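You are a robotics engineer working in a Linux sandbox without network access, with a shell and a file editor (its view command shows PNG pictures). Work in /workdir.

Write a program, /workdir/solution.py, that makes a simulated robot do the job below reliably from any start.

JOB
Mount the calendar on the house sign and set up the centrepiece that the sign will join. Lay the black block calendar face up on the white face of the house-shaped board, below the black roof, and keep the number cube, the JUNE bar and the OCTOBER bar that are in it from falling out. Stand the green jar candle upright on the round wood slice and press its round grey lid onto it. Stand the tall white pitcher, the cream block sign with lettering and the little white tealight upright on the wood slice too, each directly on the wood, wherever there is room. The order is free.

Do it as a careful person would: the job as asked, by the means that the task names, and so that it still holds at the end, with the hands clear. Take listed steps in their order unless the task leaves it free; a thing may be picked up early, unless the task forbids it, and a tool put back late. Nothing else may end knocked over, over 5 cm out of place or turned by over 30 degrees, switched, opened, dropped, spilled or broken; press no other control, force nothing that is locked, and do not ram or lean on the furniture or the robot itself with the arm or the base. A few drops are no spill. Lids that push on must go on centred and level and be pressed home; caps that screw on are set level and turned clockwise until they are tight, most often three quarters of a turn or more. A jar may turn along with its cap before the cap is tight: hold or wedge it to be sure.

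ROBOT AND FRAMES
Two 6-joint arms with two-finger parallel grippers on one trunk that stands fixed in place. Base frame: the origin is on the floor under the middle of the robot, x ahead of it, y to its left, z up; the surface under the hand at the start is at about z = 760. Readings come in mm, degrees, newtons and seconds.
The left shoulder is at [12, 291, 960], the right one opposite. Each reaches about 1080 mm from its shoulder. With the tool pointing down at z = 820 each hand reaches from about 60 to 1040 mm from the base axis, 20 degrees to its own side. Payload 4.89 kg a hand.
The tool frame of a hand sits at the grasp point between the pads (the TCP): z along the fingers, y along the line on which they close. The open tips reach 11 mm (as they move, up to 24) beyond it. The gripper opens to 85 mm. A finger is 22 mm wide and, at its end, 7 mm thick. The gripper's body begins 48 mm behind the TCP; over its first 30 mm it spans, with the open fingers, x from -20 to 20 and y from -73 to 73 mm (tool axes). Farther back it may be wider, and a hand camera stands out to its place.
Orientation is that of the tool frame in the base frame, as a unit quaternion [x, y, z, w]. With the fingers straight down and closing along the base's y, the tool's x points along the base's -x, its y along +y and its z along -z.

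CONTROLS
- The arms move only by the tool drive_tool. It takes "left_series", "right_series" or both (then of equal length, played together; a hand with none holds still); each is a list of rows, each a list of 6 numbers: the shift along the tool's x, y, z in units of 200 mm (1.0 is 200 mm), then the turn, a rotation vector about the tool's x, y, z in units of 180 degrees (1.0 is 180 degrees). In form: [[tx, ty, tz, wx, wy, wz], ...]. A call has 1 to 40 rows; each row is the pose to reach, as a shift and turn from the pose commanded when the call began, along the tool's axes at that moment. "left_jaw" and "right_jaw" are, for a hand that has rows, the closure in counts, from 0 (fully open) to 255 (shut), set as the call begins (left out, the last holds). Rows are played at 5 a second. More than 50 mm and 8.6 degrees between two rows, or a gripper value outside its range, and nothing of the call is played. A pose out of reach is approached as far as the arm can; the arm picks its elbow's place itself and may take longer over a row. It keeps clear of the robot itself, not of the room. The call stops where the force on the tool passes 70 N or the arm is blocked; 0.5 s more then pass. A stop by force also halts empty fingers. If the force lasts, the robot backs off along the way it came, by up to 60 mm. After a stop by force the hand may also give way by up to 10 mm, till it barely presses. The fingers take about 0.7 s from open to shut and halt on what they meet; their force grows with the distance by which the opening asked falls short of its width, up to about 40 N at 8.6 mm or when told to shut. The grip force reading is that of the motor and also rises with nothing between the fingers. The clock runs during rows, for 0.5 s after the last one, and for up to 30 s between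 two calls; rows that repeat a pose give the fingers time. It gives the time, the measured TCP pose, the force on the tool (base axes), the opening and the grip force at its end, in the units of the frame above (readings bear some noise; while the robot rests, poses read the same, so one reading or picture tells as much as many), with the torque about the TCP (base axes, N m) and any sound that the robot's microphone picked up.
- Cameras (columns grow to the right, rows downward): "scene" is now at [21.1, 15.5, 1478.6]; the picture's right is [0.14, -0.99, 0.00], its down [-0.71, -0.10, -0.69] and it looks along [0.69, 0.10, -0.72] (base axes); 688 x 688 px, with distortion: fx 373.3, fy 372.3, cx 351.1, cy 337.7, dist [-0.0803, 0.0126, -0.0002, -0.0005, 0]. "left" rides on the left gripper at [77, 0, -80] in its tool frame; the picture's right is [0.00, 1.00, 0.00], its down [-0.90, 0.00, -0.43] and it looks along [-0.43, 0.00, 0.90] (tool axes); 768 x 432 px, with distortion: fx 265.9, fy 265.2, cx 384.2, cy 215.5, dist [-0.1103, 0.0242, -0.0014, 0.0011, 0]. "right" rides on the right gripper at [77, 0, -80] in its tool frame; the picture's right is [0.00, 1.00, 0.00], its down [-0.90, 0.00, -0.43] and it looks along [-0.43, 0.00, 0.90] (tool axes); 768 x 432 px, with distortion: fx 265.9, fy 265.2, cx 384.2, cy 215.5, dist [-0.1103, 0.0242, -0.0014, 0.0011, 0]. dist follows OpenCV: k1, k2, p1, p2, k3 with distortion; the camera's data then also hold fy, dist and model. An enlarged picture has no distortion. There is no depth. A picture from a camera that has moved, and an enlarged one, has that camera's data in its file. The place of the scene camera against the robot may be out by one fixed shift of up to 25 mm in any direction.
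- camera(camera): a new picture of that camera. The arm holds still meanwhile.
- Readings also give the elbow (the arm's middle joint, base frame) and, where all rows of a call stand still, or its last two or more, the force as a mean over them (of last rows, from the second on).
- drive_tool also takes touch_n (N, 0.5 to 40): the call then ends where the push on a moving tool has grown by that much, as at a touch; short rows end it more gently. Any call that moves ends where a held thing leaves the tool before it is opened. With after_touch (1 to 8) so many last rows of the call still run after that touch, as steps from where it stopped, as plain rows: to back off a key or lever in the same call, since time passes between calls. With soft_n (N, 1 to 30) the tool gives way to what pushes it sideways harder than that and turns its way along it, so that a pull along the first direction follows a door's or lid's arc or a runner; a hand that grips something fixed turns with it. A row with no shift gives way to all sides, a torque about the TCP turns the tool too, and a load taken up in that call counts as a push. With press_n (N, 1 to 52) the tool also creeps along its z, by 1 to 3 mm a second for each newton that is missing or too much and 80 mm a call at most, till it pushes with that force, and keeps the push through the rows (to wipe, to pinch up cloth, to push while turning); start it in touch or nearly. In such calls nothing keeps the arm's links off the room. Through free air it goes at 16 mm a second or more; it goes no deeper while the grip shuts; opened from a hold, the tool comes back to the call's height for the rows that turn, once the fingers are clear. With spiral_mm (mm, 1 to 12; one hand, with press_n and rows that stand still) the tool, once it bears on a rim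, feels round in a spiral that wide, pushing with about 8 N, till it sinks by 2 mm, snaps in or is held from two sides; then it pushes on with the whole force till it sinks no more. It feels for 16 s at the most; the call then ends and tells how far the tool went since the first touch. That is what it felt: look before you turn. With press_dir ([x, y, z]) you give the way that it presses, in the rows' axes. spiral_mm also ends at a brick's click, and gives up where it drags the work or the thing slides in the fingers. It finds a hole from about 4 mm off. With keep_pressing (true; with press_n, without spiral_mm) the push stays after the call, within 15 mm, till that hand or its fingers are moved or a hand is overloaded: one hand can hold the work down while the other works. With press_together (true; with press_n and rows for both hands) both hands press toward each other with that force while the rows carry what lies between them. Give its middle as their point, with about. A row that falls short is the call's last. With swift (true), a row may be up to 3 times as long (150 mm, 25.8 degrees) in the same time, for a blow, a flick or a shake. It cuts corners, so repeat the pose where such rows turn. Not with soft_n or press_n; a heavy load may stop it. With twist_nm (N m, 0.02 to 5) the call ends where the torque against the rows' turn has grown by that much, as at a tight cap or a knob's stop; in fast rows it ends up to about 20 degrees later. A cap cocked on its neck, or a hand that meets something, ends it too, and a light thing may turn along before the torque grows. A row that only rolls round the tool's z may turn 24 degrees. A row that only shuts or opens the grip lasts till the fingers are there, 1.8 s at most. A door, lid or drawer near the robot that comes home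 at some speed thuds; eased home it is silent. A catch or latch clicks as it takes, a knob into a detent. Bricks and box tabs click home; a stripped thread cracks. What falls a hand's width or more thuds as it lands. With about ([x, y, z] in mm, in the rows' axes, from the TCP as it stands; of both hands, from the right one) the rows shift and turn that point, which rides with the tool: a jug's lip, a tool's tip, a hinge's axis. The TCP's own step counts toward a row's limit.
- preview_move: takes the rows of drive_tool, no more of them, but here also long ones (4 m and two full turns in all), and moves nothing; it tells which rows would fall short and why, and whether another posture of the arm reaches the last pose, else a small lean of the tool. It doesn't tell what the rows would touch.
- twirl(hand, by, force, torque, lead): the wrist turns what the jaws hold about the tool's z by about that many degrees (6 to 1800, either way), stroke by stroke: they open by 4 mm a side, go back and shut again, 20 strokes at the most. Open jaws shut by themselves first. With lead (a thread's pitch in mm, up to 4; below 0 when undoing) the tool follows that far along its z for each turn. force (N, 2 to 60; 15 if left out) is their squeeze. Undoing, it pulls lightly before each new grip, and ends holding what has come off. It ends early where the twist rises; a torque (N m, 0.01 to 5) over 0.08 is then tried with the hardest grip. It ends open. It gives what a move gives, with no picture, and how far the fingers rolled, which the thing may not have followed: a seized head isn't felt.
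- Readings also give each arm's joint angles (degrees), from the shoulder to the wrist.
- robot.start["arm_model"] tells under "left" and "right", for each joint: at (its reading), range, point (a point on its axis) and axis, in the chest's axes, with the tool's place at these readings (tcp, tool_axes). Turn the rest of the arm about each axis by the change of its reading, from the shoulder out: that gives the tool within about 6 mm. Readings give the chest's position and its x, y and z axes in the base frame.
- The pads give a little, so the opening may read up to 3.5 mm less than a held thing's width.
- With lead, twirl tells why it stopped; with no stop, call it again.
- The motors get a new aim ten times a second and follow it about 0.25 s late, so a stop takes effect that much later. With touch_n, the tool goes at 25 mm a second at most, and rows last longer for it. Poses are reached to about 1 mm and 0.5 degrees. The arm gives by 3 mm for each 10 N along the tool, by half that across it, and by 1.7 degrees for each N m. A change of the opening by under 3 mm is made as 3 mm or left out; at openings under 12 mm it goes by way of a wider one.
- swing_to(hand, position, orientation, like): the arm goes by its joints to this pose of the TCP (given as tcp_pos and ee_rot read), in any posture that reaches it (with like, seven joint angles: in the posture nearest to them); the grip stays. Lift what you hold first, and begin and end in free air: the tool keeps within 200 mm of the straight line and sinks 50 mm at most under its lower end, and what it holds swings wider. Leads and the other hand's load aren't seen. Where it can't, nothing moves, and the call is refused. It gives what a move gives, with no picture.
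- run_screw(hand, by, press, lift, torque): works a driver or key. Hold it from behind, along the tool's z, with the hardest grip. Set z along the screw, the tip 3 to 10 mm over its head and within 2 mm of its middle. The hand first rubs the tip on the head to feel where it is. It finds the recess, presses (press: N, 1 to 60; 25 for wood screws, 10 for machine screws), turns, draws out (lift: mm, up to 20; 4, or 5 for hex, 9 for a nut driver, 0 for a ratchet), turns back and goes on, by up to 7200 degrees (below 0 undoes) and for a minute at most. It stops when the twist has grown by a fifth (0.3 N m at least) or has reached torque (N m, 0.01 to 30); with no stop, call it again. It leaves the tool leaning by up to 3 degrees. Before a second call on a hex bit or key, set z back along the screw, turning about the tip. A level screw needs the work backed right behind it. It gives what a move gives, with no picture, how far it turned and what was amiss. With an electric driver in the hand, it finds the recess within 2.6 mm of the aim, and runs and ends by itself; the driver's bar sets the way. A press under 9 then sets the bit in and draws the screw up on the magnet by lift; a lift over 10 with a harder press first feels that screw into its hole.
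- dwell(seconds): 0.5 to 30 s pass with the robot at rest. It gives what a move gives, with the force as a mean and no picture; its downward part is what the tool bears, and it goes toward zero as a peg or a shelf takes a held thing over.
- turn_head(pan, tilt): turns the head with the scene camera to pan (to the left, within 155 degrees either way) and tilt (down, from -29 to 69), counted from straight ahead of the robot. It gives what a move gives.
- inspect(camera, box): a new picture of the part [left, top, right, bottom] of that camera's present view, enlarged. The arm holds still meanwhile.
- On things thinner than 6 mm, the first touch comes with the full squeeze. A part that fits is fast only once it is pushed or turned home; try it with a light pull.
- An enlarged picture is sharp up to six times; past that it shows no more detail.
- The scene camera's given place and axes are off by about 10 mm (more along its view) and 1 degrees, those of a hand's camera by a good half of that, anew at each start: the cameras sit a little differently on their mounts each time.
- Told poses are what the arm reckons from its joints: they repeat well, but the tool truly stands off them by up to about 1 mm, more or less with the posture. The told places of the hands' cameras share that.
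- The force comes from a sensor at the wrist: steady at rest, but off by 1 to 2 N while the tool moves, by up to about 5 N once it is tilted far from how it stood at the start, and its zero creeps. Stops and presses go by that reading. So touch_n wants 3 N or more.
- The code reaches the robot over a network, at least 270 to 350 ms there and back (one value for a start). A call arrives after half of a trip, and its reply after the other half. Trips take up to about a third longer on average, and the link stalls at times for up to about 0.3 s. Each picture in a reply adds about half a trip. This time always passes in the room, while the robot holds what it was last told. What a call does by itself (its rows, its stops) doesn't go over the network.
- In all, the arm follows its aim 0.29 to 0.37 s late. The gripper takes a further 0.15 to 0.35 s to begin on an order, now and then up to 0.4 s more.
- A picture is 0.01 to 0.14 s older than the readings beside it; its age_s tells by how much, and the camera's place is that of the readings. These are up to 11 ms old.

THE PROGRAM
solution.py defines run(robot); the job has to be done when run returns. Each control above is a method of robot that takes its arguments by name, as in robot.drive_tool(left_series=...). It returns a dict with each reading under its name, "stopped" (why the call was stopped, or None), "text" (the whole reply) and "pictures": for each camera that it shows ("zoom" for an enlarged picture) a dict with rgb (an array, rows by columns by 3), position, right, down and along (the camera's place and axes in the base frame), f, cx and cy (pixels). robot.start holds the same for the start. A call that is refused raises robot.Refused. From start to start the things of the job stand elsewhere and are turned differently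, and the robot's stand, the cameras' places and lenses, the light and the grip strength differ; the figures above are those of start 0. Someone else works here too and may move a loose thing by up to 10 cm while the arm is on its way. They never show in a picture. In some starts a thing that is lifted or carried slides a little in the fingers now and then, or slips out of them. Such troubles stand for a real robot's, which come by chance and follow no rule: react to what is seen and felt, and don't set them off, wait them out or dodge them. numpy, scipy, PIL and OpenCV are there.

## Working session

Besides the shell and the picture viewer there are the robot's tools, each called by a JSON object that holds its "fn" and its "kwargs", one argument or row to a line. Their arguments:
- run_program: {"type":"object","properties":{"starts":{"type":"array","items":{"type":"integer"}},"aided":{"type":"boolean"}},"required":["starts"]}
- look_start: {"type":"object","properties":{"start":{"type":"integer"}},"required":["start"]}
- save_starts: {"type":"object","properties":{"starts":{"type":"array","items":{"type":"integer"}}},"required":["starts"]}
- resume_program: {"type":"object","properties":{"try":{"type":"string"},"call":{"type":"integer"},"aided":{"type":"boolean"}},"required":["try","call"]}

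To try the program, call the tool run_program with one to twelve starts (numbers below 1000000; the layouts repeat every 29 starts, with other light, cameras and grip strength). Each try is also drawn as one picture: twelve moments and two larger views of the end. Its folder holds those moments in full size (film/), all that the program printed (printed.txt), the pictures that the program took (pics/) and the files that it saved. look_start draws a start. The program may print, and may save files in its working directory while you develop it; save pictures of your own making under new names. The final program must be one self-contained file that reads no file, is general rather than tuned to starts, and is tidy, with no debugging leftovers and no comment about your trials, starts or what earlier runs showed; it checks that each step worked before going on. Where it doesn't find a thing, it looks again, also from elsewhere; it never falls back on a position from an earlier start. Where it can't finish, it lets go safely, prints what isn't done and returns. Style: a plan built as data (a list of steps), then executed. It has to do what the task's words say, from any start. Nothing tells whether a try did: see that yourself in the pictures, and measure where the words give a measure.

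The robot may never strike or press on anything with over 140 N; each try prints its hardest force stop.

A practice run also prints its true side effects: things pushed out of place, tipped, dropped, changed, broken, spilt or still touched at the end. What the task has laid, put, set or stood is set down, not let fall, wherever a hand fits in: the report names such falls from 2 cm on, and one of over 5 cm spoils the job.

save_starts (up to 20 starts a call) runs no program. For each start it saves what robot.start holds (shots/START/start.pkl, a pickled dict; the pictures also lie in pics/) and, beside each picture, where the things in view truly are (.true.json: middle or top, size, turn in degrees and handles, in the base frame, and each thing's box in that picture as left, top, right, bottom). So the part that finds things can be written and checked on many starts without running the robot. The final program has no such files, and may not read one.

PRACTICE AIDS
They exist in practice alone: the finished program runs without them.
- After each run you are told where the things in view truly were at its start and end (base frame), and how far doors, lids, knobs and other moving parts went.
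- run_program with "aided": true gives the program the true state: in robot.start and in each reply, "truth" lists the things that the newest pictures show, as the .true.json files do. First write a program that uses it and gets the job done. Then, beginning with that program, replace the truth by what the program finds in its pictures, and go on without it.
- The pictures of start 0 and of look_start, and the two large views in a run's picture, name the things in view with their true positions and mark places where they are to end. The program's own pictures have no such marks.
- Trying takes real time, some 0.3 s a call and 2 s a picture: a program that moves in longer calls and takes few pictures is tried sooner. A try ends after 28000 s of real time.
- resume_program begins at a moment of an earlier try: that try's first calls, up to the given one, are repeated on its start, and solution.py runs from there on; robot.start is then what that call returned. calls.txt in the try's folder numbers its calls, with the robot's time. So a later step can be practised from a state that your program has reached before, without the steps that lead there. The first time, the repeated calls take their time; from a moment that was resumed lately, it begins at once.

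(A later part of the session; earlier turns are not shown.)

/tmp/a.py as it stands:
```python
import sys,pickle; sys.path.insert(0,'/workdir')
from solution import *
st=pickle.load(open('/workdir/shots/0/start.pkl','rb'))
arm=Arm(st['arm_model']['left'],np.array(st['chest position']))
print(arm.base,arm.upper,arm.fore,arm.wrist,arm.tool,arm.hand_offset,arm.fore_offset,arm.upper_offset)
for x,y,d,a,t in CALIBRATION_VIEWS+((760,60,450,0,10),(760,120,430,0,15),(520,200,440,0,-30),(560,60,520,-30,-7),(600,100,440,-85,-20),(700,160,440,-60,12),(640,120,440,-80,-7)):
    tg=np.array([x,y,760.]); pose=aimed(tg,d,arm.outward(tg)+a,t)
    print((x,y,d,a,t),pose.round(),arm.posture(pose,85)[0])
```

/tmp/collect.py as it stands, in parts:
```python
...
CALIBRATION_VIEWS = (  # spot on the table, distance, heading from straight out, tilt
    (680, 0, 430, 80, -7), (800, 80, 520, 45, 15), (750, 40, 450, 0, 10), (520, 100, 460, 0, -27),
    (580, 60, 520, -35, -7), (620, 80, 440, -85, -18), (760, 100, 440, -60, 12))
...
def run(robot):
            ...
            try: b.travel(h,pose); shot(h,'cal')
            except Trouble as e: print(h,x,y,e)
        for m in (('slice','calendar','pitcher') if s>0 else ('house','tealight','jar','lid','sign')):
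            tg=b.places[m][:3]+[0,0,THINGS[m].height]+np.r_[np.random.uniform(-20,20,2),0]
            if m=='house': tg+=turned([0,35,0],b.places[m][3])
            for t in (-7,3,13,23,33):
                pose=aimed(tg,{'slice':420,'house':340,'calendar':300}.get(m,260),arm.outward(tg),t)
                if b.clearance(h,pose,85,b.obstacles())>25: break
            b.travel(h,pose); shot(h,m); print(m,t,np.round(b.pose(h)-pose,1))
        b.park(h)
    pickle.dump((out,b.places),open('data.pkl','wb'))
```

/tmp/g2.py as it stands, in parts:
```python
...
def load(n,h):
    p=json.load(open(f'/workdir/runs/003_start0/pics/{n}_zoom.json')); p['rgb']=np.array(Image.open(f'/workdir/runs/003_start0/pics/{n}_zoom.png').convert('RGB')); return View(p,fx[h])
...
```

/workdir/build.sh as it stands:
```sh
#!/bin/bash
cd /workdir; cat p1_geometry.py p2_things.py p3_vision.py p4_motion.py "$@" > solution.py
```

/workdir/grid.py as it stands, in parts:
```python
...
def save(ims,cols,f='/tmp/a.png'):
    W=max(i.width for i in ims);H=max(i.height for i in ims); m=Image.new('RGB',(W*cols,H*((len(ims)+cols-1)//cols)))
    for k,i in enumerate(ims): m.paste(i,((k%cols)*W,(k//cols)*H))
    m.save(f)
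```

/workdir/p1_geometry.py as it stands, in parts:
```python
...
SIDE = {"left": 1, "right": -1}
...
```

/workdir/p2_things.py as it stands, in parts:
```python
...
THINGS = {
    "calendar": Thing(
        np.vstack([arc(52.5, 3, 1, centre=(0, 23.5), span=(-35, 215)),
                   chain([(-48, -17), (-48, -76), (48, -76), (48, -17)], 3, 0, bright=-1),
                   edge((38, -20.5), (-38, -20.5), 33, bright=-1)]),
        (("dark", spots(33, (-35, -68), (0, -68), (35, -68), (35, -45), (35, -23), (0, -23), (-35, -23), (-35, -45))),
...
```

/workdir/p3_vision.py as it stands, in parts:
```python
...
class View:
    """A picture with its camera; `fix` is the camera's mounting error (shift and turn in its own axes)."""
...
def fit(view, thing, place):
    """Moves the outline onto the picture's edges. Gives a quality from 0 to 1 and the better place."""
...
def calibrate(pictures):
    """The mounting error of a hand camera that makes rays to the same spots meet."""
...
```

{"fn": "run_program", "kwargs": {
  "starts": [0,1],
  "aided": true
}}

```text
start 0: the program ran to its end; ended at 74 s after 49 calls; force stops 0; side effects: none; picture: runs/016_start0/film.png
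truly, at the start (base frame, mm): block calendar middle [954.0, 70.0, 777.0], turned -145.0 degrees; house sign front top [965.0, -137.0, 765.0], turned -102.0 degrees; jar candle middle [650.0, -290.0, 804.0], turned -90.0 degrees; wood slice top [620.0, -30.0, 785.0], turned -90.0 degrees; white pitcher middle [559.0, 436.0, 890.0], turned -20.0 degrees; block sign middle [634.0, -417.0, 797.0], turned 149.0 degrees; tealight middle [739.0, -255.0, 768.0], turned 113.0 degrees; glue gun trigger middle [865.0, -428.0, 776.0], turned to -0.0 degrees (shut 0.0, open 17.0); glue gun middle [863.0, -439.0, 776.0], turned -67.0 degrees; candle lid middle [510.0, -290.0, 767.0], turned -90.0 degrees; loaded glue stick middle [884.0, -312.0, 776.0], slid to 0.0 (shut 0.0, open 126.0); wood slice middle [623.0, -30.0, 772.0], turned -90.0 degrees; glue gun cord middle [785.0, -609.0, 768.0]; wood offcut middle [769.0, 91.0, 764.0], turned -105.0 degrees; drip tile middle [959.0, -502.0, 762.0], turned -67.0 degrees; wood offcut middle [795.0, 143.0, 764.0], turned -50.0 degrees
truly, at the end (base frame, mm): block calendar middle [954.0, 70.0, 777.0], turned -145.0 degrees; house sign front top [965.0, -137.0, 765.0], turned -102.0 degrees; jar candle middle [650.0, -290.0, 804.0], turned -90.0 degrees; wood slice top [620.0, -30.0, 785.0], turned -90.0 degrees; white pitcher middle [559.0, 436.0, 890.0], turned -20.0 degrees; block sign middle [634.0, -417.0, 797.0], turned 149.0 degrees; tealight middle [739.0, -255.0, 768.0], turned 113.0 degrees
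truly, parts that move: glue gun trigger turns from 0 (shut) to 17 (open) degrees: -0 at the start, -0 to -0 on the way, -0 at the end; loaded glue stick slides from 0 (shut) to 126 (open) mm: 0 at the start, 0 to 0 on the way, 0 at the end; feed carriage slides from 0 (shut) to 5 (open) mm: -0 at the start, -0 to -0 on the way, -0 at the end; outlet switch turns from -9 (shut) to 9 (open) degrees: 9 at the start, 9 to 9 on the way, 9 at the end
left 520 100 the left hand finds no free way
slice 3 [ 0.3 -0.  -0.1 -0.   0.3  0.2]
calendar 23 [-0.8  0.3  0.   0.3 -0.2 -0.5]
pitcher -7 [-0.1 -1.4 -0.4  0.   0.2  0.1]
right 520 100 the right hand finds no free way
house 23 [-0.2  0.5 -0.9  0.1 -0.2  0.1]
tealight -7 [ 0.   0.1  0.4 -0.2  0.2  0.2]
jar -7 [ 0.1 -0.4 -0.   0.   0.  -0.2]
lid -7 [-0.2 -0.5  1.4 -0.2 -0.1 -0.3]
sign -7 [ 0.4  0.3 -2.   0.4 -0.3  0.4]

start 1: the program ran to its end; ended at 77 s after 49 calls; force stops 0; side effects: none; picture: runs/016_start1/film.png
truly, at the start (base frame, mm): block calendar middle [998.0, 103.0, 777.0], turned -137.0 degrees; house sign front top [1015.0, -87.0, 765.0], turned -102.0 degrees; jar candle middle [700.0, -240.0, 804.0], turned -90.0 degrees; wood slice top [670.0, 20.0, 785.0], turned -90.0 degrees; white pitcher middle [659.0, 450.0, 890.0], turned 97.0 degrees; block sign middle [655.0, -452.0, 797.0], turned -158.0 degrees; tealight middle [828.0, -191.0, 768.0], turned 118.0 degrees; wood slice middle [673.0, 20.0, 772.0], turned -90.0 degrees; wood offcut middle [819.0, 142.0, 764.0], turned -105.0 degrees; wood offcut middle [845.0, 193.0, 764.0], turned -50.0 degrees; blank plaque middle [835.0, 330.0, 766.0], turned -86.0 degrees; candle lid middle [560.0, -240.0, 767.0], turned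 -90.0 degrees; low digit cube middle [976.0, 155.0, 777.0], turned -137.0 degrees
truly, at the end (base frame, mm): block calendar middle [998.0, 103.0, 777.0], turned -137.0 degrees; house sign front top [1015.0, -87.0, 765.0], turned -102.0 degrees; jar candle middle [700.0, -240.0, 804.0], turned -90.0 degrees; wood slice top [670.0, 20.0, 785.0], turned -90.0 degrees; white pitcher middle [659.0, 450.0, 890.0], turned 97.0 degrees; block sign middle [655.0, -452.0, 797.0], turned -158.0 degrees; tealight middle [828.0, -191.0, 768.0], turned 118.0 degrees
truly, parts that move: loaded glue stick slides from 0 (shut) to 126 (open) mm: 0 at the start, 0 to 0 on the way, 0 at the end; glue gun trigger turns from 0 (shut) to 17 (open) degrees: -0 at the start, -0 to -0 on the way, -0 at the end; feed carriage slides from 0 (shut) to 5 (open) mm: -0 at the start, -0 to -0 on the way, -0 at the end; outlet switch turns from -9 (shut) to 9 (open) degrees: 9 at the start, 9 to 9 on the way, 9 at the end
left 520 100 the left hand finds no free way
slice 3 [ 0.5 -0.3 -0.7 -0.1 -0.   0.3]
calendar 23 [-0.4  0.8 -0.1  0.4 -0.3 -0.3]
pitcher -7 [-0.5 -0.3 -0.6  0.1  0.4 -0.3]
right 520 100 the right hand finds no free way
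house 33 [ 0.3 -1.2  0.7 -0.  -0.2 -0.2]
tealight 3 [ 0.4  0.8 -0.8 -0.2  0.5  0.1]
jar -7 [-0.2 -1.   0.2  0.3  0.3 -0.1]
lid -7 [-0.8  0.7  0.9 -0.  -0.3 -0.1]
sign -7 [-0.2 -0.8 -0.  -0.2 -0.3  0.1]
```

```bash
cd /workdir; sed -i 's/(520, 100, 460, 0, -27)/(500, 110, 460, 0, -22)/; s/; print(m,t,np.round(b.pose(h)-pose,1))//' /tmp/collect.py; ./build.sh /tmp/collect.py; python3 /tmp/a.py | sed -n 5p; cp /tmp/collect.py collect.py.txt; python3 - <<'E'
import pickle,numpy as np
from PIL import Image
out,pl=pickle.load(open('/workdir/runs/016_start0/data.pkl','rb'))
for h,t,p in out: print(h,t,p['rgb'].shape,round(p['f'],1),p['cx'],p['cy'])
ims=[Image.fromarray(p['rgb']) for h,t,p in out if h=='scene']
m=Image.new('RGB',(3*600,600))
for k,i in enumerate(ims): m.paste(i.resize((600,600)),(600*k,0))
m.save('/tmp/m.png')
E
```

```text
(500, 110, 460, 0, -22) [ 650.   53. 1102.  -21.  -22.    0.] [ True]
scene tile (688, 688, 3) 718.7 -9.7 329.4
scene tile (688, 688, 3) 755.2 344.8 329.4
scene tile (688, 688, 3) 720.6 699.4 329.3
left cal (435, 768, 3) 399.0 386.2 369.3
left cal (435, 768, 3) 399.0 386.2 369.3
left cal (435, 768, 3) 399.0 386.2 369.3
left cal (435, 768, 3) 399.0 386.2 369.3
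left cal (435, 768, 3) 399.0 386.2 369.3
left cal (435, 768, 3) 399.0 386.2 369.3
left slice (435, 768, 3) 399.0 386.2 369.3
left calendar (435, 768, 3) 399.0 386.2 369.3
left pitcher (435, 768, 3) 399.0 386.2 369.3
right cal (435, 768, 3) 399.0 386.2 369.3
right cal (435, 768, 3) 399.0 386.2 369.3
right cal (435, 768, 3) 399.0 386.2 369.3
right cal (435, 768, 3) 399.0 386.2 369.3
right cal (435, 768, 3) 399.0 386.2 369.3
right cal (435, 768, 3) 399.0 386.2 369.3
right house (435, 768, 3) 399.0 386.2 369.3
right tealight (435, 768, 3) 399.0 386.2 369.3
right jar (435, 768, 3) 399.0 386.2 369.3
right lid (435, 768, 3) 399.0 386.2 369.3
right sign (435, 768, 3) 399.0 386.2 369.3
```

View /tmp/m.png

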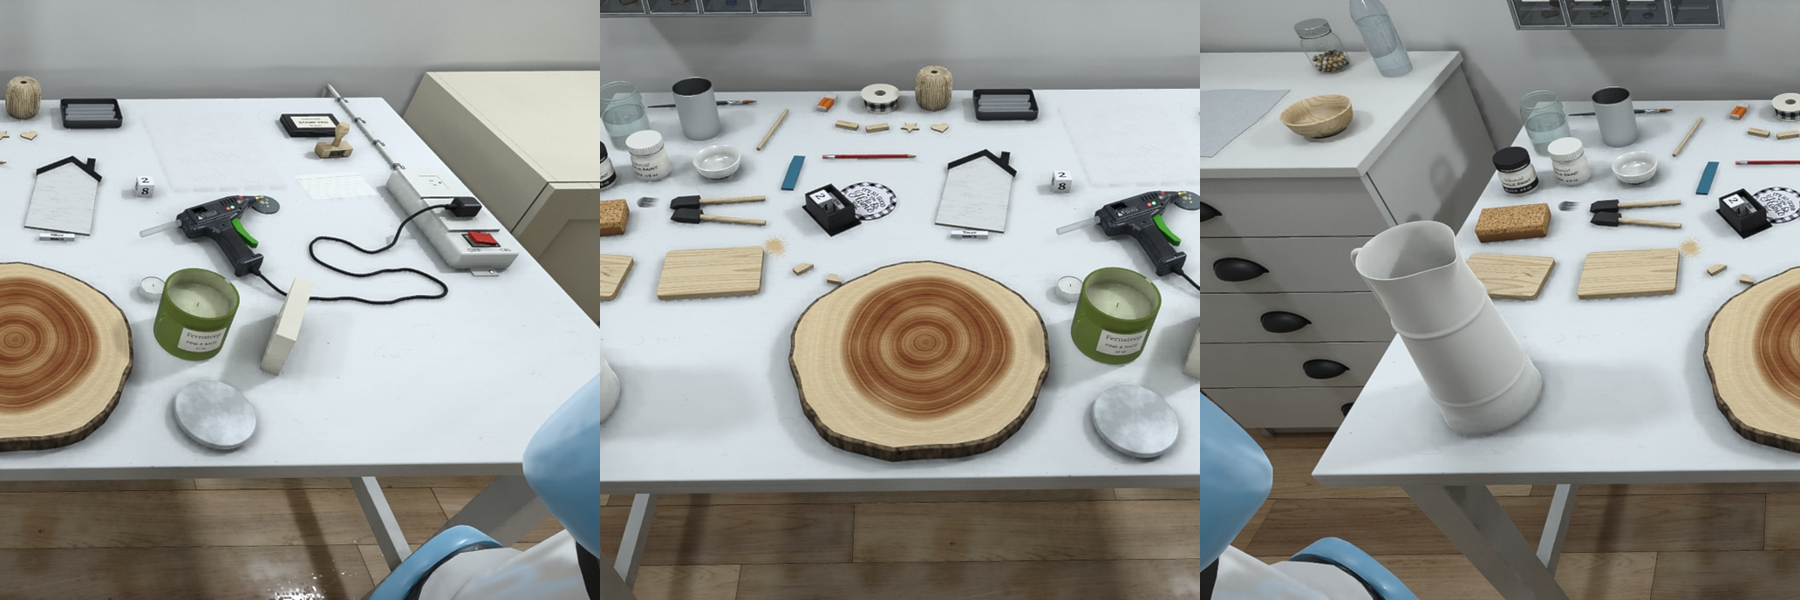

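{"fn": "run_program", "kwargs": {
  "starts": [2,3,4,5,6,7,8,9,10,11],
  "aided": true
}}

```text
start 2: the program ran to its end; ended at 85 s after 53 calls; force stops 0; side effects: none; picture: runs/017_start2/film.png
truly, at the start (base frame, mm): block calendar middle [970.0, 178.0, 777.0], turned -118.0 degrees; house sign front top [965.0, -37.0, 765.0], turned -102.0 degrees; jar candle middle [625.0, -225.0, 804.0], turned 92.0 degrees; wood slice top [620.0, 70.0, 785.0], turned -90.0 degrees; white pitcher middle [636.0, 427.0, 890.0], turned -13.0 degrees; block sign middle [643.0, -545.0, 797.0], turned -33.0 degrees; tealight middle [726.0, -164.0, 768.0], turned -133.0 degrees; wood slice middle [623.0, 70.0, 772.0], turned -90.0 degrees; candle lid middle [510.0, -190.0, 767.0], turned -90.0 degrees; wood offcut middle [769.0, 191.0, 764.0], turned -105.0 degrees
truly, at the end (base frame, mm): block calendar middle [970.0, 178.0, 777.0], turned -118.0 degrees; house sign front top [965.0, -37.0, 765.0], turned -102.0 degrees; jar candle middle [625.0, -225.0, 804.0], turned 92.0 degrees; wood slice top [620.0, 70.0, 785.0], turned -90.0 degrees; white pitcher middle [636.0, 427.0, 890.0], turned -13.0 degrees; block sign middle [643.0, -545.0, 797.0], turned -33.0 degrees; tealight middle [726.0, -164.0, 768.0], turned -133.0 degrees
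truly, parts that move: loaded glue stick slides from 0 (shut) to 126 (open) mm: 0 at the start, 0 to 0 on the way, 0 at the end; glue gun trigger turns from 0 (shut) to 17 (open) degrees: -0 at the start, -0 to -0 on the way, -0 at the end; feed carriage slides from 0 (shut) to 5 (open) mm: -0 at the start, -0 to -0 on the way, -0 at the end; outlet switch turns from -9 (shut) to 9 (open) degrees: 9 at the start, 9 to 9 on the way, 9 at the end

start 3: the program ran to its end; ended at 85 s after 53 calls; force stops 0; side effects: none; picture: runs/017_start3/film.png
truly, at the start (base frame, mm): block calendar middle [1014.0, 144.0, 777.0], turned -169.0 degrees; house sign front top [965.0, -37.0, 765.0], turned -102.0 degrees; jar candle middle [650.0, -190.0, 804.0], turned -90.0 degrees; wood slice top [620.0, 70.0, 785.0], turned -90.0 degrees; white pitcher middle [609.0, 527.0, 890.0], turned -176.0 degrees; block sign middle [520.0, -485.0, 797.0], turned 17.0 degrees; tealight middle [836.0, -85.0, 768.0], turned -81.0 degrees; candle lid middle [510.0, -190.0, 767.0], turned -90.0 degrees; wood slice middle [623.0, 70.0, 772.0], turned -90.0 degrees; wood offcut middle [769.0, 191.0, 764.0], turned -105.0 degrees; glue gun trigger middle [866.0, -328.0, 776.0], turned to -0.0 degrees (shut 0.0, open 17.0); wood offcut middle [795.0, 243.0, 764.0], turned -50.0 degrees; loaded glue stick middle [884.0, -212.0, 776.0], slid to 0.0 (shut 0.0, open 126.0)
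truly, at the end (base frame, mm): block calendar middle [1014.0, 144.0, 777.0], turned -169.0 degrees; house sign front top [965.0, -37.0, 765.0], turned -102.0 degrees; jar candle middle [650.0, -190.0, 804.0], turned -90.0 degrees; wood slice top [620.0, 70.0, 785.0], turned -90.0 degrees; white pitcher middle [609.0, 527.0, 890.0], turned -176.0 degrees; block sign middle [520.0, -485.0, 797.0], turned 17.0 degrees; tealight middle [836.0, -85.0, 768.0], turned -81.0 degrees
truly, parts that move: glue gun trigger turns from 0 (shut) to 17 (open) degrees: -0 at the start, -0 to -0 on the way, -0 at the end; loaded glue stick slides from 0 (shut) to 126 (open) mm: 0 at the start, 0 to 0 on the way, 0 at the end; feed carriage slides from 0 (shut) to 5 (open) mm: -0 at the start, -0 to -0 on the way, -0 at the end; outlet switch turns from -9 (shut) to 9 (open) degrees: 9 at the start, 9 to 9 on the way, 9 at the end

start 4: the program ran to its end; ended at 80 s after 53 calls; force stops 0; side effects: none; picture: runs/017_start4/film.png
truly, at the start (base frame, mm): block calendar middle [945.0, 148.0, 777.0], turned -134.0 degrees; house sign front top [965.0, -37.0, 765.0], turned -102.0 degrees; jar candle middle [665.0, -210.0, 804.0], turned 159.0 degrees; wood slice top [620.0, 70.0, 785.0], turned -90.0 degrees; white pitcher middle [522.0, 372.0, 890.0], turned -88.0 degrees; block sign middle [534.0, -306.0, 797.0], turned -43.0 degrees; tealight middle [828.0, -18.0, 768.0], turned 168.0 degrees; candle lid middle [510.0, -190.0, 767.0], turned -90.0 degrees; wood slice middle [623.0, 70.0, 772.0], turned -90.0 degrees; wood offcut middle [769.0, 191.0, 764.0], turned -105.0 degrees; wood offcut middle [795.0, 243.0, 764.0], turned -50.0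 degrees; blank plaque middle [785.0, 380.0, 766.0], turned -86.0 degrees
truly, at the end (base frame, mm): block calendar middle [945.0, 148.0, 777.0], turned -134.0 degrees; house sign front top [965.0, -37.0, 765.0], turned -102.0 degrees; jar candle middle [665.0, -210.0, 804.0], turned 159.0 degrees; wood slice top [620.0, 70.0, 785.0], turned -90.0 degrees; white pitcher middle [522.0, 372.0, 890.0], turned -88.0 degrees; block sign middle [534.0, -306.0, 797.0], turned -43.0 degrees; tealight middle [828.0, -18.0, 768.0], turned 168.0 degrees
truly, parts that move: loaded glue stick slides from 0 (shut) to 126 (open) mm: 0 at the start, 0 to 0 on the way, 0 at the end; glue gun trigger turns from 0 (shut) to 17 (open) degrees: -0 at the start, -0 to -0 on the way, -0 at the end; feed carriage slides from 0 (shut) to 5 (open) mm: -0 at the start, -0 to -0 on the way, -0 at the end

start 5: the program ran to its end; ended at 84 s after 53 calls; force stops 0; side effects: none; picture: runs/017_start5/film.png
truly, at the start (base frame, mm): block calendar middle [928.0, 168.0, 777.0], turned -114.0 degrees; house sign front top [915.0, -37.0, 765.0], turned -102.0 degrees; jar candle middle [594.0, -238.0, 804.0], turned 107.0 degrees; wood slice top [570.0, 70.0, 785.0], turned -90.0 degrees; white pitcher middle [540.0, 528.0, 890.0], turned 89.0 degrees; block sign middle [491.0, -383.0, 797.0], turned 23.0 degrees; tealight middle [678.0, -139.0, 768.0], turned 99.0 degrees; wood slice middle [573.0, 70.0, 772.0], turned -90.0 degrees; wood offcut middle [719.0, 191.0, 764.0], turned -105.0 degrees; wood offcut middle [745.0, 243.0, 764.0], turned -50.0 degrees; blank plaque middle [735.0, 380.0, 766.0], turned -86.0 degrees; glue gun trigger middle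 [816.0, -328.0, 776.0], turned to -0.0 degrees (shut 0.0, open 17.0); glue gun middle [813.0, -339.0, 776.0], turned -67.0 degrees; glue gun cord middle [735.0, -509.0, 768.0]; loaded glue stick middle [834.0, -212.0, 776.0], slid to 0.0 (shut 0.0, open 126.0); candle lid middle [460.0, -190.0, 767.0], turned -90.0 degrees
truly, at the end (base frame, mm): block calendar middle [928.0, 168.0, 777.0], turned -114.0 degrees; house sign front top [915.0, -37.0, 765.0], turned -102.0 degrees; jar candle middle [594.0, -238.0, 804.0], turned 107.0 degrees; wood slice top [570.0, 70.0, 785.0], turned -90.0 degrees; white pitcher middle [540.0, 528.0, 890.0], turned 89.0 degrees; block sign middle [491.0, -383.0, 797.0], turned 23.0 degrees; tealight middle [678.0, -139.0, 768.0], turned 99.0 degrees
truly, parts that move: glue gun trigger turns from 0 (shut) to 17 (open) degrees: -0 at the start, -0 to -0 on the way, -0 at the end; loaded glue stick slides from 0 (shut) to 126 (open) mm: 0 at the start, 0 to 0 on the way, 0 at the end; feed carriage slides from 0 (shut) to 5 (open) mm: -0 at the start, -0 to -0 on the way, -0 at the end; outlet switch turns from -9 (shut) to 9 (open) degrees: 9 at the start, 9 to 9 on the way, 9 at the end

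start 6: the program ran to its end; ended at 85 s after 53 calls; force stops 0; side effects: none; picture: runs/017_start6/film.png
truly, at the start (base frame, mm): block calendar middle [956.0, 48.0, 777.0], turned 2.0 degrees; house sign front top [1015.0, -137.0, 765.0], turned -102.0 degrees; jar candle middle [700.0, -290.0, 804.0], turned -90.0 degrees; wood slice top [670.0, -30.0, 785.0], turned -90.0 degrees; white pitcher middle [557.0, 299.0, 890.0], turned -179.0 degrees; block sign middle [608.0, -613.0, 797.0], turned -138.0 degrees; tealight middle [886.0, -236.0, 768.0], turned 73.0 degrees; candle lid middle [560.0, -290.0, 767.0], turned -90.0 degrees; wood slice middle [673.0, -30.0, 772.0], turned -90.0 degrees; wood offcut middle [819.0, 91.0, 764.0], turned -105.0 degrees; wood offcut middle [845.0, 143.0, 764.0], turned -50.0 degrees; blank plaque middle [835.0, 280.0, 766.0], turned -86.0 degrees
truly, at the end (base frame, mm): block calendar middle [956.0, 48.0, 777.0], turned 2.0 degrees; house sign front top [1015.0, -137.0, 765.0], turned -102.0 degrees; jar candle middle [700.0, -290.0, 804.0], turned -90.0 degrees; wood slice top [670.0, -30.0, 785.0], turned -90.0 degrees; white pitcher middle [557.0, 299.0, 890.0], turned -179.0 degrees; block sign middle [608.0, -613.0, 797.0], turned -138.0 degrees; tealight middle [886.0, -236.0, 768.0], turned 73.0 degrees
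truly, parts that move: loaded glue stick slides from 0 (shut) to 126 (open) mm: 0 at the start, 0 to 0 on the way, 0 at the end; glue gun trigger turns from 0 (shut) to 17 (open) degrees: -0 at the start, -0 to -0 on the way, -0 at the end; feed carriage slides from 0 (shut) to 5 (open) mm: -0 at the start, -0 to -0 on the way, -0 at the end; outlet switch turns from -9 (shut) to 9 (open) degrees: 9 at the start, 9 to 9 on the way, 9 at the end

start 7: the program ran to its end; ended at 87 s after 53 calls; force stops 0; side effects: none; picture: runs/017_start7/film.png
truly, at the start (base frame, mm): block calendar middle [931.0, 99.0, 777.0], turned -142.0 degrees; house sign front top [965.0, -87.0, 765.0], turned -102.0 degrees; jar candle middle [650.0, -240.0, 804.0], turned -90.0 degrees; wood slice top [620.0, 20.0, 785.0], turned -90.0 degrees; white pitcher middle [594.0, 491.0, 890.0], turned -100.0 degrees; block sign middle [641.0, -347.0, 797.0], turned 161.0 degrees; tealight middle [935.0, -229.0, 768.0], turned 91.0 degrees; candle lid middle [510.0, -240.0, 767.0], turned -90.0 degrees; wood slice middle [623.0, 20.0, 772.0], turned -90.0 degrees; glue gun trigger middle [865.0, -378.0, 776.0], turned to -0.0 degrees (shut 0.0, open 17.0); glue gun middle [863.0, -389.0, 776.0], turned -67.0 degrees; loaded glue stick middle [884.0, -262.0, 776.0], slid to 0.0 (shut 0.0, open 126.0); wood offcut middle [769.0, 141.0, 764.0], turned -105.0 degrees; glue gun cord middle [785.0, -559.0, 768.0]
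truly, at the end (base frame, mm): block calendar middle [931.0, 99.0, 777.0], turned -142.0 degrees; house sign front top [965.0, -87.0, 765.0], turned -102.0 degrees; jar candle middle [650.0, -240.0, 804.0], turned -90.0 degrees; wood slice top [620.0, 20.0, 785.0], turned -90.0 degrees; white pitcher middle [594.0, 491.0, 890.0], turned -100.0 degrees; block sign middle [641.0, -347.0, 797.0], turned 161.0 degrees; tealight middle [935.0, -229.0, 768.0], turned 91.0 degrees
truly, parts that move: glue gun trigger turns from 0 (shut) to 17 (open) degrees: -0 at the start, -0 to -0 on the way, -0 at the end; loaded glue stick slides from 0 (shut) to 126 (open) mm: 0 at the start, 0 to 0 on the way, 0 at the end; feed carriage slides from 0 (shut) to 5 (open) mm: -0 at the start, -0 to -0 on the way, -0 at the end

start 8: the program ran to its end; ended at 80 s after 53 calls; force stops 0; side effects: none; picture: runs/017_start8/film.png
truly, at the start (base frame, mm): block calendar middle [919.0, 62.0, 777.0], turned -8.0 degrees; house sign front top [915.0, -137.0, 765.0], turned -102.0 degrees; jar candle middle [594.0, -283.0, 804.0], turned 156.0 degrees; wood slice top [570.0, -30.0, 785.0], turned -90.0 degrees; white pitcher middle [550.0, 270.0, 890.0], turned -90.0 degrees; block sign middle [463.0, -521.0, 797.0], turned -82.0 degrees; tealight middle [578.0, -420.0, 768.0], turned 74.0 degrees; wood slice middle [573.0, -30.0, 772.0], turned -90.0 degrees; wood offcut middle [719.0, 92.0, 764.0], turned -105.0 degrees; wood offcut middle [745.0, 143.0, 764.0], turned -50.0 degrees; candle lid middle [460.0, -290.0, 767.0], turned -90.0 degrees; blank plaque middle [735.0, 280.0, 766.0], turned -86.0 degrees; month bar middle [819.0, -118.0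, 765.0], turned 87.0 degrees; low digit cube middle [893.0, 12.0, 777.0], turned -8.0 degrees
truly, at the end (base frame, mm): block calendar middle [919.0, 62.0, 777.0], turned -8.0 degrees; house sign front top [915.0, -137.0, 765.0], turned -102.0 degrees; jar candle middle [594.0, -283.0, 804.0], turned 156.0 degrees; wood slice top [570.0, -30.0, 785.0], turned -90.0 degrees; white pitcher middle [550.0, 270.0, 890.0], turned -90.0 degrees; block sign middle [463.0, -521.0, 797.0], turned -82.0 degrees; tealight middle [578.0, -420.0, 768.0], turned 74.0 degrees
truly, parts that move: loaded glue stick slides from 0 (shut) to 126 (open) mm: 0 at the start, 0 to 0 on the way, 0 at the end; glue gun trigger turns from 0 (shut) to 17 (open) degrees: -0 at the start, -0 to -0 on the way, -0 at the end; outlet switch turns from -9 (shut) to 9 (open) degrees: 9 at the start, 9 to 9 on the way, 9 at the end

start 9: the program ran to its end; ended at 91 s after 53 calls; force stops 0; side effects: none; picture: runs/017_start9/film.png
truly, at the start (base frame, mm): block calendar middle [947.0, 160.0, 777.0], turned -30.0 degrees; house sign front top [965.0, -37.0, 765.0], turned -102.0 degrees; jar candle middle [638.0, -234.0, 804.0], turned 80.0 degrees; wood slice top [620.0, 70.0, 785.0], turned -90.0 degrees; white pitcher middle [637.0, 511.0, 890.0], turned 171.0 degrees; block sign middle [563.0, -541.0, 797.0], turned 38.0 degrees; tealight middle [736.0, -138.0, 768.0], turned 13.0 degrees; wood slice middle [623.0, 70.0, 772.0], turned -90.0 degrees; candle lid middle [510.0, -190.0, 767.0], turned -90.0 degrees; wood offcut middle [769.0, 191.0, 764.0], turned -105.0 degrees; wood offcut middle [795.0, 243.0, 764.0], turned -50.0 degrees
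truly, at the end (base frame, mm): block calendar middle [947.0, 160.0, 777.0], turned -30.0 degrees; house sign front top [965.0, -37.0, 765.0], turned -102.0 degrees; jar candle middle [638.0, -234.0, 804.0], turned 80.0 degrees; wood slice top [620.0, 70.0, 785.0], turned -90.0 degrees; white pitcher middle [637.0, 511.0, 890.0], turned 171.0 degrees; block sign middle [563.0, -541.0, 797.0], turned 38.0 degrees; tealight middle [736.0, -138.0, 768.0], turned 13.0 degrees
truly, parts that move: loaded glue stick slides from 0 (shut) to 126 (open) mm: 0 at the start, 0 to 0 on the way, 0 at the end; glue gun trigger turns from 0 (shut) to 17 (open) degrees: -0 at the start, -0 to -0 on the way, -0 at the end; feed carriage slides from 0 (shut) to 5 (open) mm: -0 at the start, -0 to -0 on the way, -0 at the end; outlet switch turns from -9 (shut) to 9 (open) degrees: 9 at the start, 9 to 9 on the way, 9 at the end

start 10: the program ran to its end; ended at 82 s after 53 calls; force stops 0; side effects: none; picture: runs/017_start10/film.png
truly, at the start (base frame, mm): block calendar middle [966.0, 121.0, 777.0], turned -84.0 degrees; house sign front top [1015.0, -87.0, 765.0], turned -102.0 degrees; jar candle middle [700.0, -240.0, 804.0], turned -90.0 degrees; wood slice top [670.0, 20.0, 785.0], turned -90.0 degrees; white pitcher middle [556.0, 527.0, 890.0], turned -20.0 degrees; block sign middle [659.0, -481.0, 797.0], turned -68.0 degrees; tealight middle [887.0, -206.0, 768.0], turned -99.0 degrees; candle lid middle [560.0, -240.0, 767.0], turned -90.0 degrees; wood slice middle [673.0, 20.0, 772.0], turned -90.0 degrees; wood offcut middle [819.0, 141.0, 764.0], turned -105.0 degrees; glue gun trigger middle [915.0, -378.0, 776.0], turned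 to -0.0 degrees (shut 0.0, open 17.0); wood offcut middle [845.0, 193.0, 764.0], turned -50.0 degrees; blank plaque middle [835.0, 330.0, 766.0], turned -86.0 degrees; glue gun middle [913.0, -389.0, 776.0], turned -67.0 degrees; glue gun cord middle [835.0, -559.0, 768.0]
truly, at the end (base frame, mm): block calendar middle [966.0, 121.0, 777.0], turned -84.0 degrees; house sign front top [1015.0, -87.0, 765.0], turned -102.0 degrees; jar candle middle [700.0, -240.0, 804.0], turned -90.0 degrees; wood slice top [670.0, 20.0, 785.0], turned -90.0 degrees; white pitcher middle [556.0, 527.0, 890.0], turned -20.0 degrees; block sign middle [659.0, -481.0, 797.0], turned -68.0 degrees; tealight middle [887.0, -206.0, 768.0], turned -99.0 degrees
truly, parts that move: glue gun trigger turns from 0 (shut) to 17 (open) degrees: -0 at the start, -0 to -0 on the way, -0 at the end; loaded glue stick slides from 0 (shut) to 126 (open) mm: 0 at the start, 0 to 0 on the way, 0 at the end; feed carriage slides from 0 (shut) to 5 (open) mm: -0 at the start, -0 to -0 on the way, -0 at the end; outlet switch turns from -9 (shut) to 9 (open) degrees: 9 at the start, 9 to 9 on the way, 9 at the end

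start 11: the program ran to its end; ended at 85 s after 53 calls; force stops 0; side effects: none; picture: runs/017_start11/film.png
truly, at the start (base frame, mm): block calendar middle [906.0, 130.0, 777.0], turned 164.0 degrees; house sign front top [965.0, -87.0, 765.0], turned -102.0 degrees; jar candle middle [659.0, -272.0, 804.0], turned 22.0 degrees; wood slice top [620.0, 20.0, 785.0], turned -90.0 degrees; white pitcher middle [649.0, 330.0, 890.0], turned -179.0 degrees; block sign middle [571.0, -423.0, 797.0], turned 26.0 degrees; tealight middle [782.0, -197.0, 768.0], turned 34.0 degrees; glue gun cord middle [785.0, -559.0, 768.0]; glue gun trigger middle [866.0, -378.0, 776.0], turned to -0.0 degrees (shut 0.0, open 17.0); candle lid middle [510.0, -240.0, 767.0], turned -90.0 degrees; wood slice middle [623.0, 20.0, 772.0], turned -90.0 degrees; glue gun middle [863.0, -389.0, 776.0], turned -67.0 degrees; loaded glue stick middle [884.0, -261.0, 776.0], slid to 0.0 (shut 0.0, open 126.0); wood offcut middle [769.0, 142.0, 764.0], turned -105.0 degrees; wood offcut middle [795.0, 193.0, 764.0], turned -50.0 degrees; drip tile middle [960.0, -452.0, 762.0], turned -67.0 degrees
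truly, at the end (base frame, mm): block calendar middle [906.0, 130.0, 777.0], turned 164.0 degrees; house sign front top [965.0, -87.0, 765.0], turned -102.0 degrees; jar candle middle [659.0, -272.0, 804.0], turned 22.0 degrees; wood slice top [620.0, 20.0, 785.0], turned -90.0 degrees; white pitcher middle [649.0, 330.0, 890.0], turned -179.0 degrees; block sign middle [571.0, -423.0, 797.0], turned 26.0 degrees; tealight middle [782.0, -197.0, 768.0], turned 34.0 degrees
truly, parts that move: glue gun trigger turns from 0 (shut) to 17 (open) degrees: -0 at the start, -0 to -0 on the way, -0 at the end; loaded glue stick slides from 0 (shut) to 126 (open) mm: 0 at the start, 0 to 0 on the way, 0 at the end; feed carriage slides from 0 (shut) to 5 (open) mm: -0 at the start, -0 to -0 on the way, -0 at the end; outlet switch turns from -9 (shut) to 9 (open) degrees: 9 at the start, 9 to 9 on the way, 9 at the end
```

```bash
cd /workdir
cat > dat.py <<'E'
import sys,pickle,glob,time,os; sys.path.insert(0,'/workdir')
import numpy as np
src=''.join(open('/workdir/'+f).read() for f in ('p1_geometry.py','p2_things.py','p3_vision.py'))
exec(src,globals())
def load(s):
    return pickle.load(open(glob.glob(f'/workdir/runs/01[67]_start{s}/data.pkl')[0],'rb'))
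def fixes(s):
    f=f'/tmp/fix{s}.pkl'
    if not os.path.exists(f):
        out,pl=load(s); pickle.dump({h:calibrate([p for hh,t,p in out if hh==h and t=='cal']) for h in SIDE},open(f,'wb'))
    return pickle.load(open(f,'rb'))
E
cat > /tmp/t1.py <<'E'
from dat import *
np.set_printoptions(precision=2,suppress=True,linewidth=200)
for s in range(12):
    out,pl=load(s); t0=time.time(); F=fixes(s); 
    print(s,F['left'],F['right'],round(time.time()-t0,1))
    row=[]
    for h,t,p in out:
        if t in THINGS:
            v=View(p,F[h]); q,pp=fit(v,THINGS[t],pl[t]); d=pp-pl[t]
            row.append(f'{t[:5]} q{q:.2f} {d[0]:+.1f},{d[1]:+.1f},{d[3]:+.1f}')
    print('    ',' | '.join(row))
E
PYTHONPATH=/workdir python3 /tmp/t1.py
```

```text
Traceback (most recent call last):
  File "/tmp/t1.py", line 1, in <module>
    from dat import *
  File "/workdir/dat.py", line 4, in <module>
    exec(src,globals())
    ~~~~^^^^^^^^^^^^^^^
  File "<string>", line 10, in <module>
ModuleNotFoundError: No module named 'cv2'
```

```bash
cd /workdir; echo $PYTHONPATH; PYTHONPATH=/workdir:$PYTHONPATH python3 /tmp/t1.py
```

```text
0 [-1.21  0.87 -4.23 -0.68 -0.2  -0.35] [-0.74  0.88 -8.22 -0.19 -0.13  0.02] 1.4
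     slice q0.99 -0.4,-0.0,+0.0 | calen q0.80 -1.0,+0.0,-1.7 | pitch q0.98 +0.0,+0.5,+0.6 | house q0.81 -2.6,-0.5,-0.8 | teali q0.83 -0.7,-0.5,+0.0 | jar q1.00 -0.9,-0.8,+0.0 | lid q0.97 -0.7,-0.8,+0.0 | sign q1.00 -0.7,-1.2,+0.1
1 [-0.36 -2.04 -5.01  0.3  -0.31  0.01] [ 1.84 -0.78  4.47 -0.28  0.38  0.45] 1.3
     slice q0.99 +0.4,+0.1,+0.0 | calen q0.89 +0.2,+0.1,-1.4 | pitch q0.96 -1.7,-0.5,+0.4 | house q0.94 -0.7,+0.5,-0.8 | teali q0.96 -0.8,+0.1,+0.0 | jar q1.00 -0.5,+0.4,+0.0 | lid q0.99 -0.1,+0.0,+0.0 | sign q1.00 -0.3,+0.1,+0.4
2 [-4.49  2.09  0.2   0.55  0.28 -0.48] [-2.97 -4.65 20.09 -0.27  0.    0.42] 1.5
     slice q0.98 +0.4,-0.3,+0.0 | calen q0.97 +0.5,-0.8,-0.8 | pitch q0.99 +1.2,+1.1,-1.8 | house q0.82 -0.7,-0.3,-0.8 | teali q0.96 -0.6,-0.6,+0.0 | jar q1.00 +0.0,-0.7,+0.0 | lid q1.00 -0.2,-0.5,+0.0 | sign q1.00 -0.4,-0.5,-0.3
3 [ 4.68  1.16 -1.9  -0.4   0.6   0.13] [ 5.53 -0.33  0.8   1.04  0.18 -0.61] 1.6
     slice q0.97 +0.7,-0.1,+0.0 | calen q0.89 +1.8,+0.0,-0.9 | pitch q1.00 +0.7,-2.5,+0.8 | house q0.81 -1.4,-0.6,-0.8 | teali q0.96 -0.1,-1.0,+0.0 | jar q1.00 -0.3,-0.8,+0.0 | lid q0.98 +0.0,-0.9,+0.0 | sign q1.00 -0.5,-0.9,-0.3
4 [-7.29 -0.89 -1.26  0.58 -0.22 -0.3 ] [-3.02 -0.35 -4.3  -0.46  0.01  0.69] 1.7
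     slice q0.97 +1.1,-0.2,+0.0 | calen q0.87 +0.7,-0.5,-1.0 | pitch q1.00 +1.2,-0.4,+0.7 | house q0.79 -0.7,-0.2,-0.8 | teali q0.94 -1.5,-1.1,+0.0 | jar q1.00 +0.1,-0.6,+0.0 | lid q0.99 -0.2,-0.7,+0.0 | sign q1.00 -0.1,-0.7,-0.4
5 [ 2.86  2.56 -3.2  -0.25  0.25  0.42] [-7.53  0.54  6.52  0.38  0.25 -0.03] 1.8
     slice q0.97 +0.2,+0.1,+0.0 | calen q0.87 -0.5,+0.6,-1.1 | pitch q0.97 -3.0,-0.2,-0.7 | house q0.78 -1.2,+0.4,-0.9 | teali q0.96 +0.0,-0.3,+0.0 | jar q1.00 +0.2,+0.0,+0.0 | lid q1.00 +0.1,+0.1,+0.0 | sign q1.00 -0.3,-0.2,-0.4
6 [-3.29  0.94  2.43 -0.47  0.17 -0.23] [  0.08  -0.56 -12.05   0.14   0.09  -0.68] 1.7
     slice q0.98 -0.2,+0.2,+0.0 | calen q0.89 -1.0,-0.3,-0.7 | pitch q1.00 -0.8,-1.1,-0.4 | house q0.97 +0.2,-0.2,-0.6 | teali q0.96 -1.4,-0.5,+0.0 | jar q1.00 -0.3,-0.5,+0.0 | lid q0.98 +0.1,-0.4,+0.0 | sign q1.00 -0.2,-0.5,-0.2
7 [ -3.51   0.15 -12.37   0.01   0.13  -0.03] [ 0.02  2.46 -0.54  0.25 -0.19  0.09] 1.7
     slice q0.98 +0.6,+0.1,+0.0 | calen q0.89 +0.8,-0.0,-1.2 | pitch q1.00 +1.7,+1.3,+0.0 | house q0.83 -0.5,+0.4,-0.8 | teali q0.94 -0.5,-0.3,+0.0 | jar q1.00 +0.5,-0.2,+0.0 | lid q0.99 +0.6,+0.0,+0.0 | sign q1.00 +0.8,+0.2,+0.4
8 [-2.2  -1.28 -5.4  -0.17 -0.01  0.24] [ 2.64 -1.58  9.91 -0.04 -0.29 -0.16] 1.8
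     slice q0.98 +0.2,+0.3,+0.0 | calen q0.87 -0.8,-0.2,-0.6 | pitch q0.97 +0.5,-1.0,-1.3 | house q0.84 -1.5,+0.6,-0.8 | teali q0.96 -0.6,+1.0,+0.0 | jar q1.00 -0.5,+0.3,+0.0 | lid q0.98 -0.5,+0.4,+0.0 | sign q1.00 -0.7,+0.3,-0.2
9 [ 1.84  1.27  7.84 -0.08 -0.03 -0.27] [-2.    0.39  3.79 -0.04 -0.42 -0.21] 1.7
     slice q0.97 -0.0,-0.0,+0.0 | calen q0.75 -0.1,-0.0,+0.1 | pitch q1.00 -1.3,-1.6,-1.0 | house q0.95 +0.4,-0.6,-0.7 | teali q0.92 +0.1,-1.0,+0.0 | jar q1.00 +0.3,-0.7,+0.0 | lid q1.00 +0.5,-0.7,+0.0 | sign q1.00 +0.0,-0.9,+0.4
10 [-0.78  0.8  12.69 -0.06 -0.09 -0.44] [-0.75 -4.68  4.62 -0.3   0.59  0.2 ] 1.6
     slice q0.99 +0.5,-0.1,+0.0 | calen q0.91 +0.1,-0.3,-0.7 | pitch q1.00 -0.7,+2.2,-0.2 | house q0.97 +0.4,-0.4,-0.8 | teali q0.98 -0.8,-0.3,+0.0 | jar q1.00 -0.2,-0.5,+0.0 | lid q0.99 +0.1,-0.3,+0.0 | sign q1.00 -0.2,-0.3,+0.4
11 [ 6.94 -3.84  4.97  0.13  0.23 -0.32] [-6.42 -3.24 -3.91 -0.01 -0.    0.14] 1.6
     slice q0.99 +0.3,-0.2,+0.0 | calen q0.86 +0.8,+0.4,-1.6 | pitch q0.98 +0.8,-2.3,+1.3 | house q0.83 -1.4,-0.6,-0.8 | teali q0.96 +0.2,-1.1,+0.0 | jar q1.00 -0.3,-0.6,+0.0 | lid q0.99 -0.2,-0.7,+0.0 | sign q1.00 -0.1,-1.0,-0.6
```

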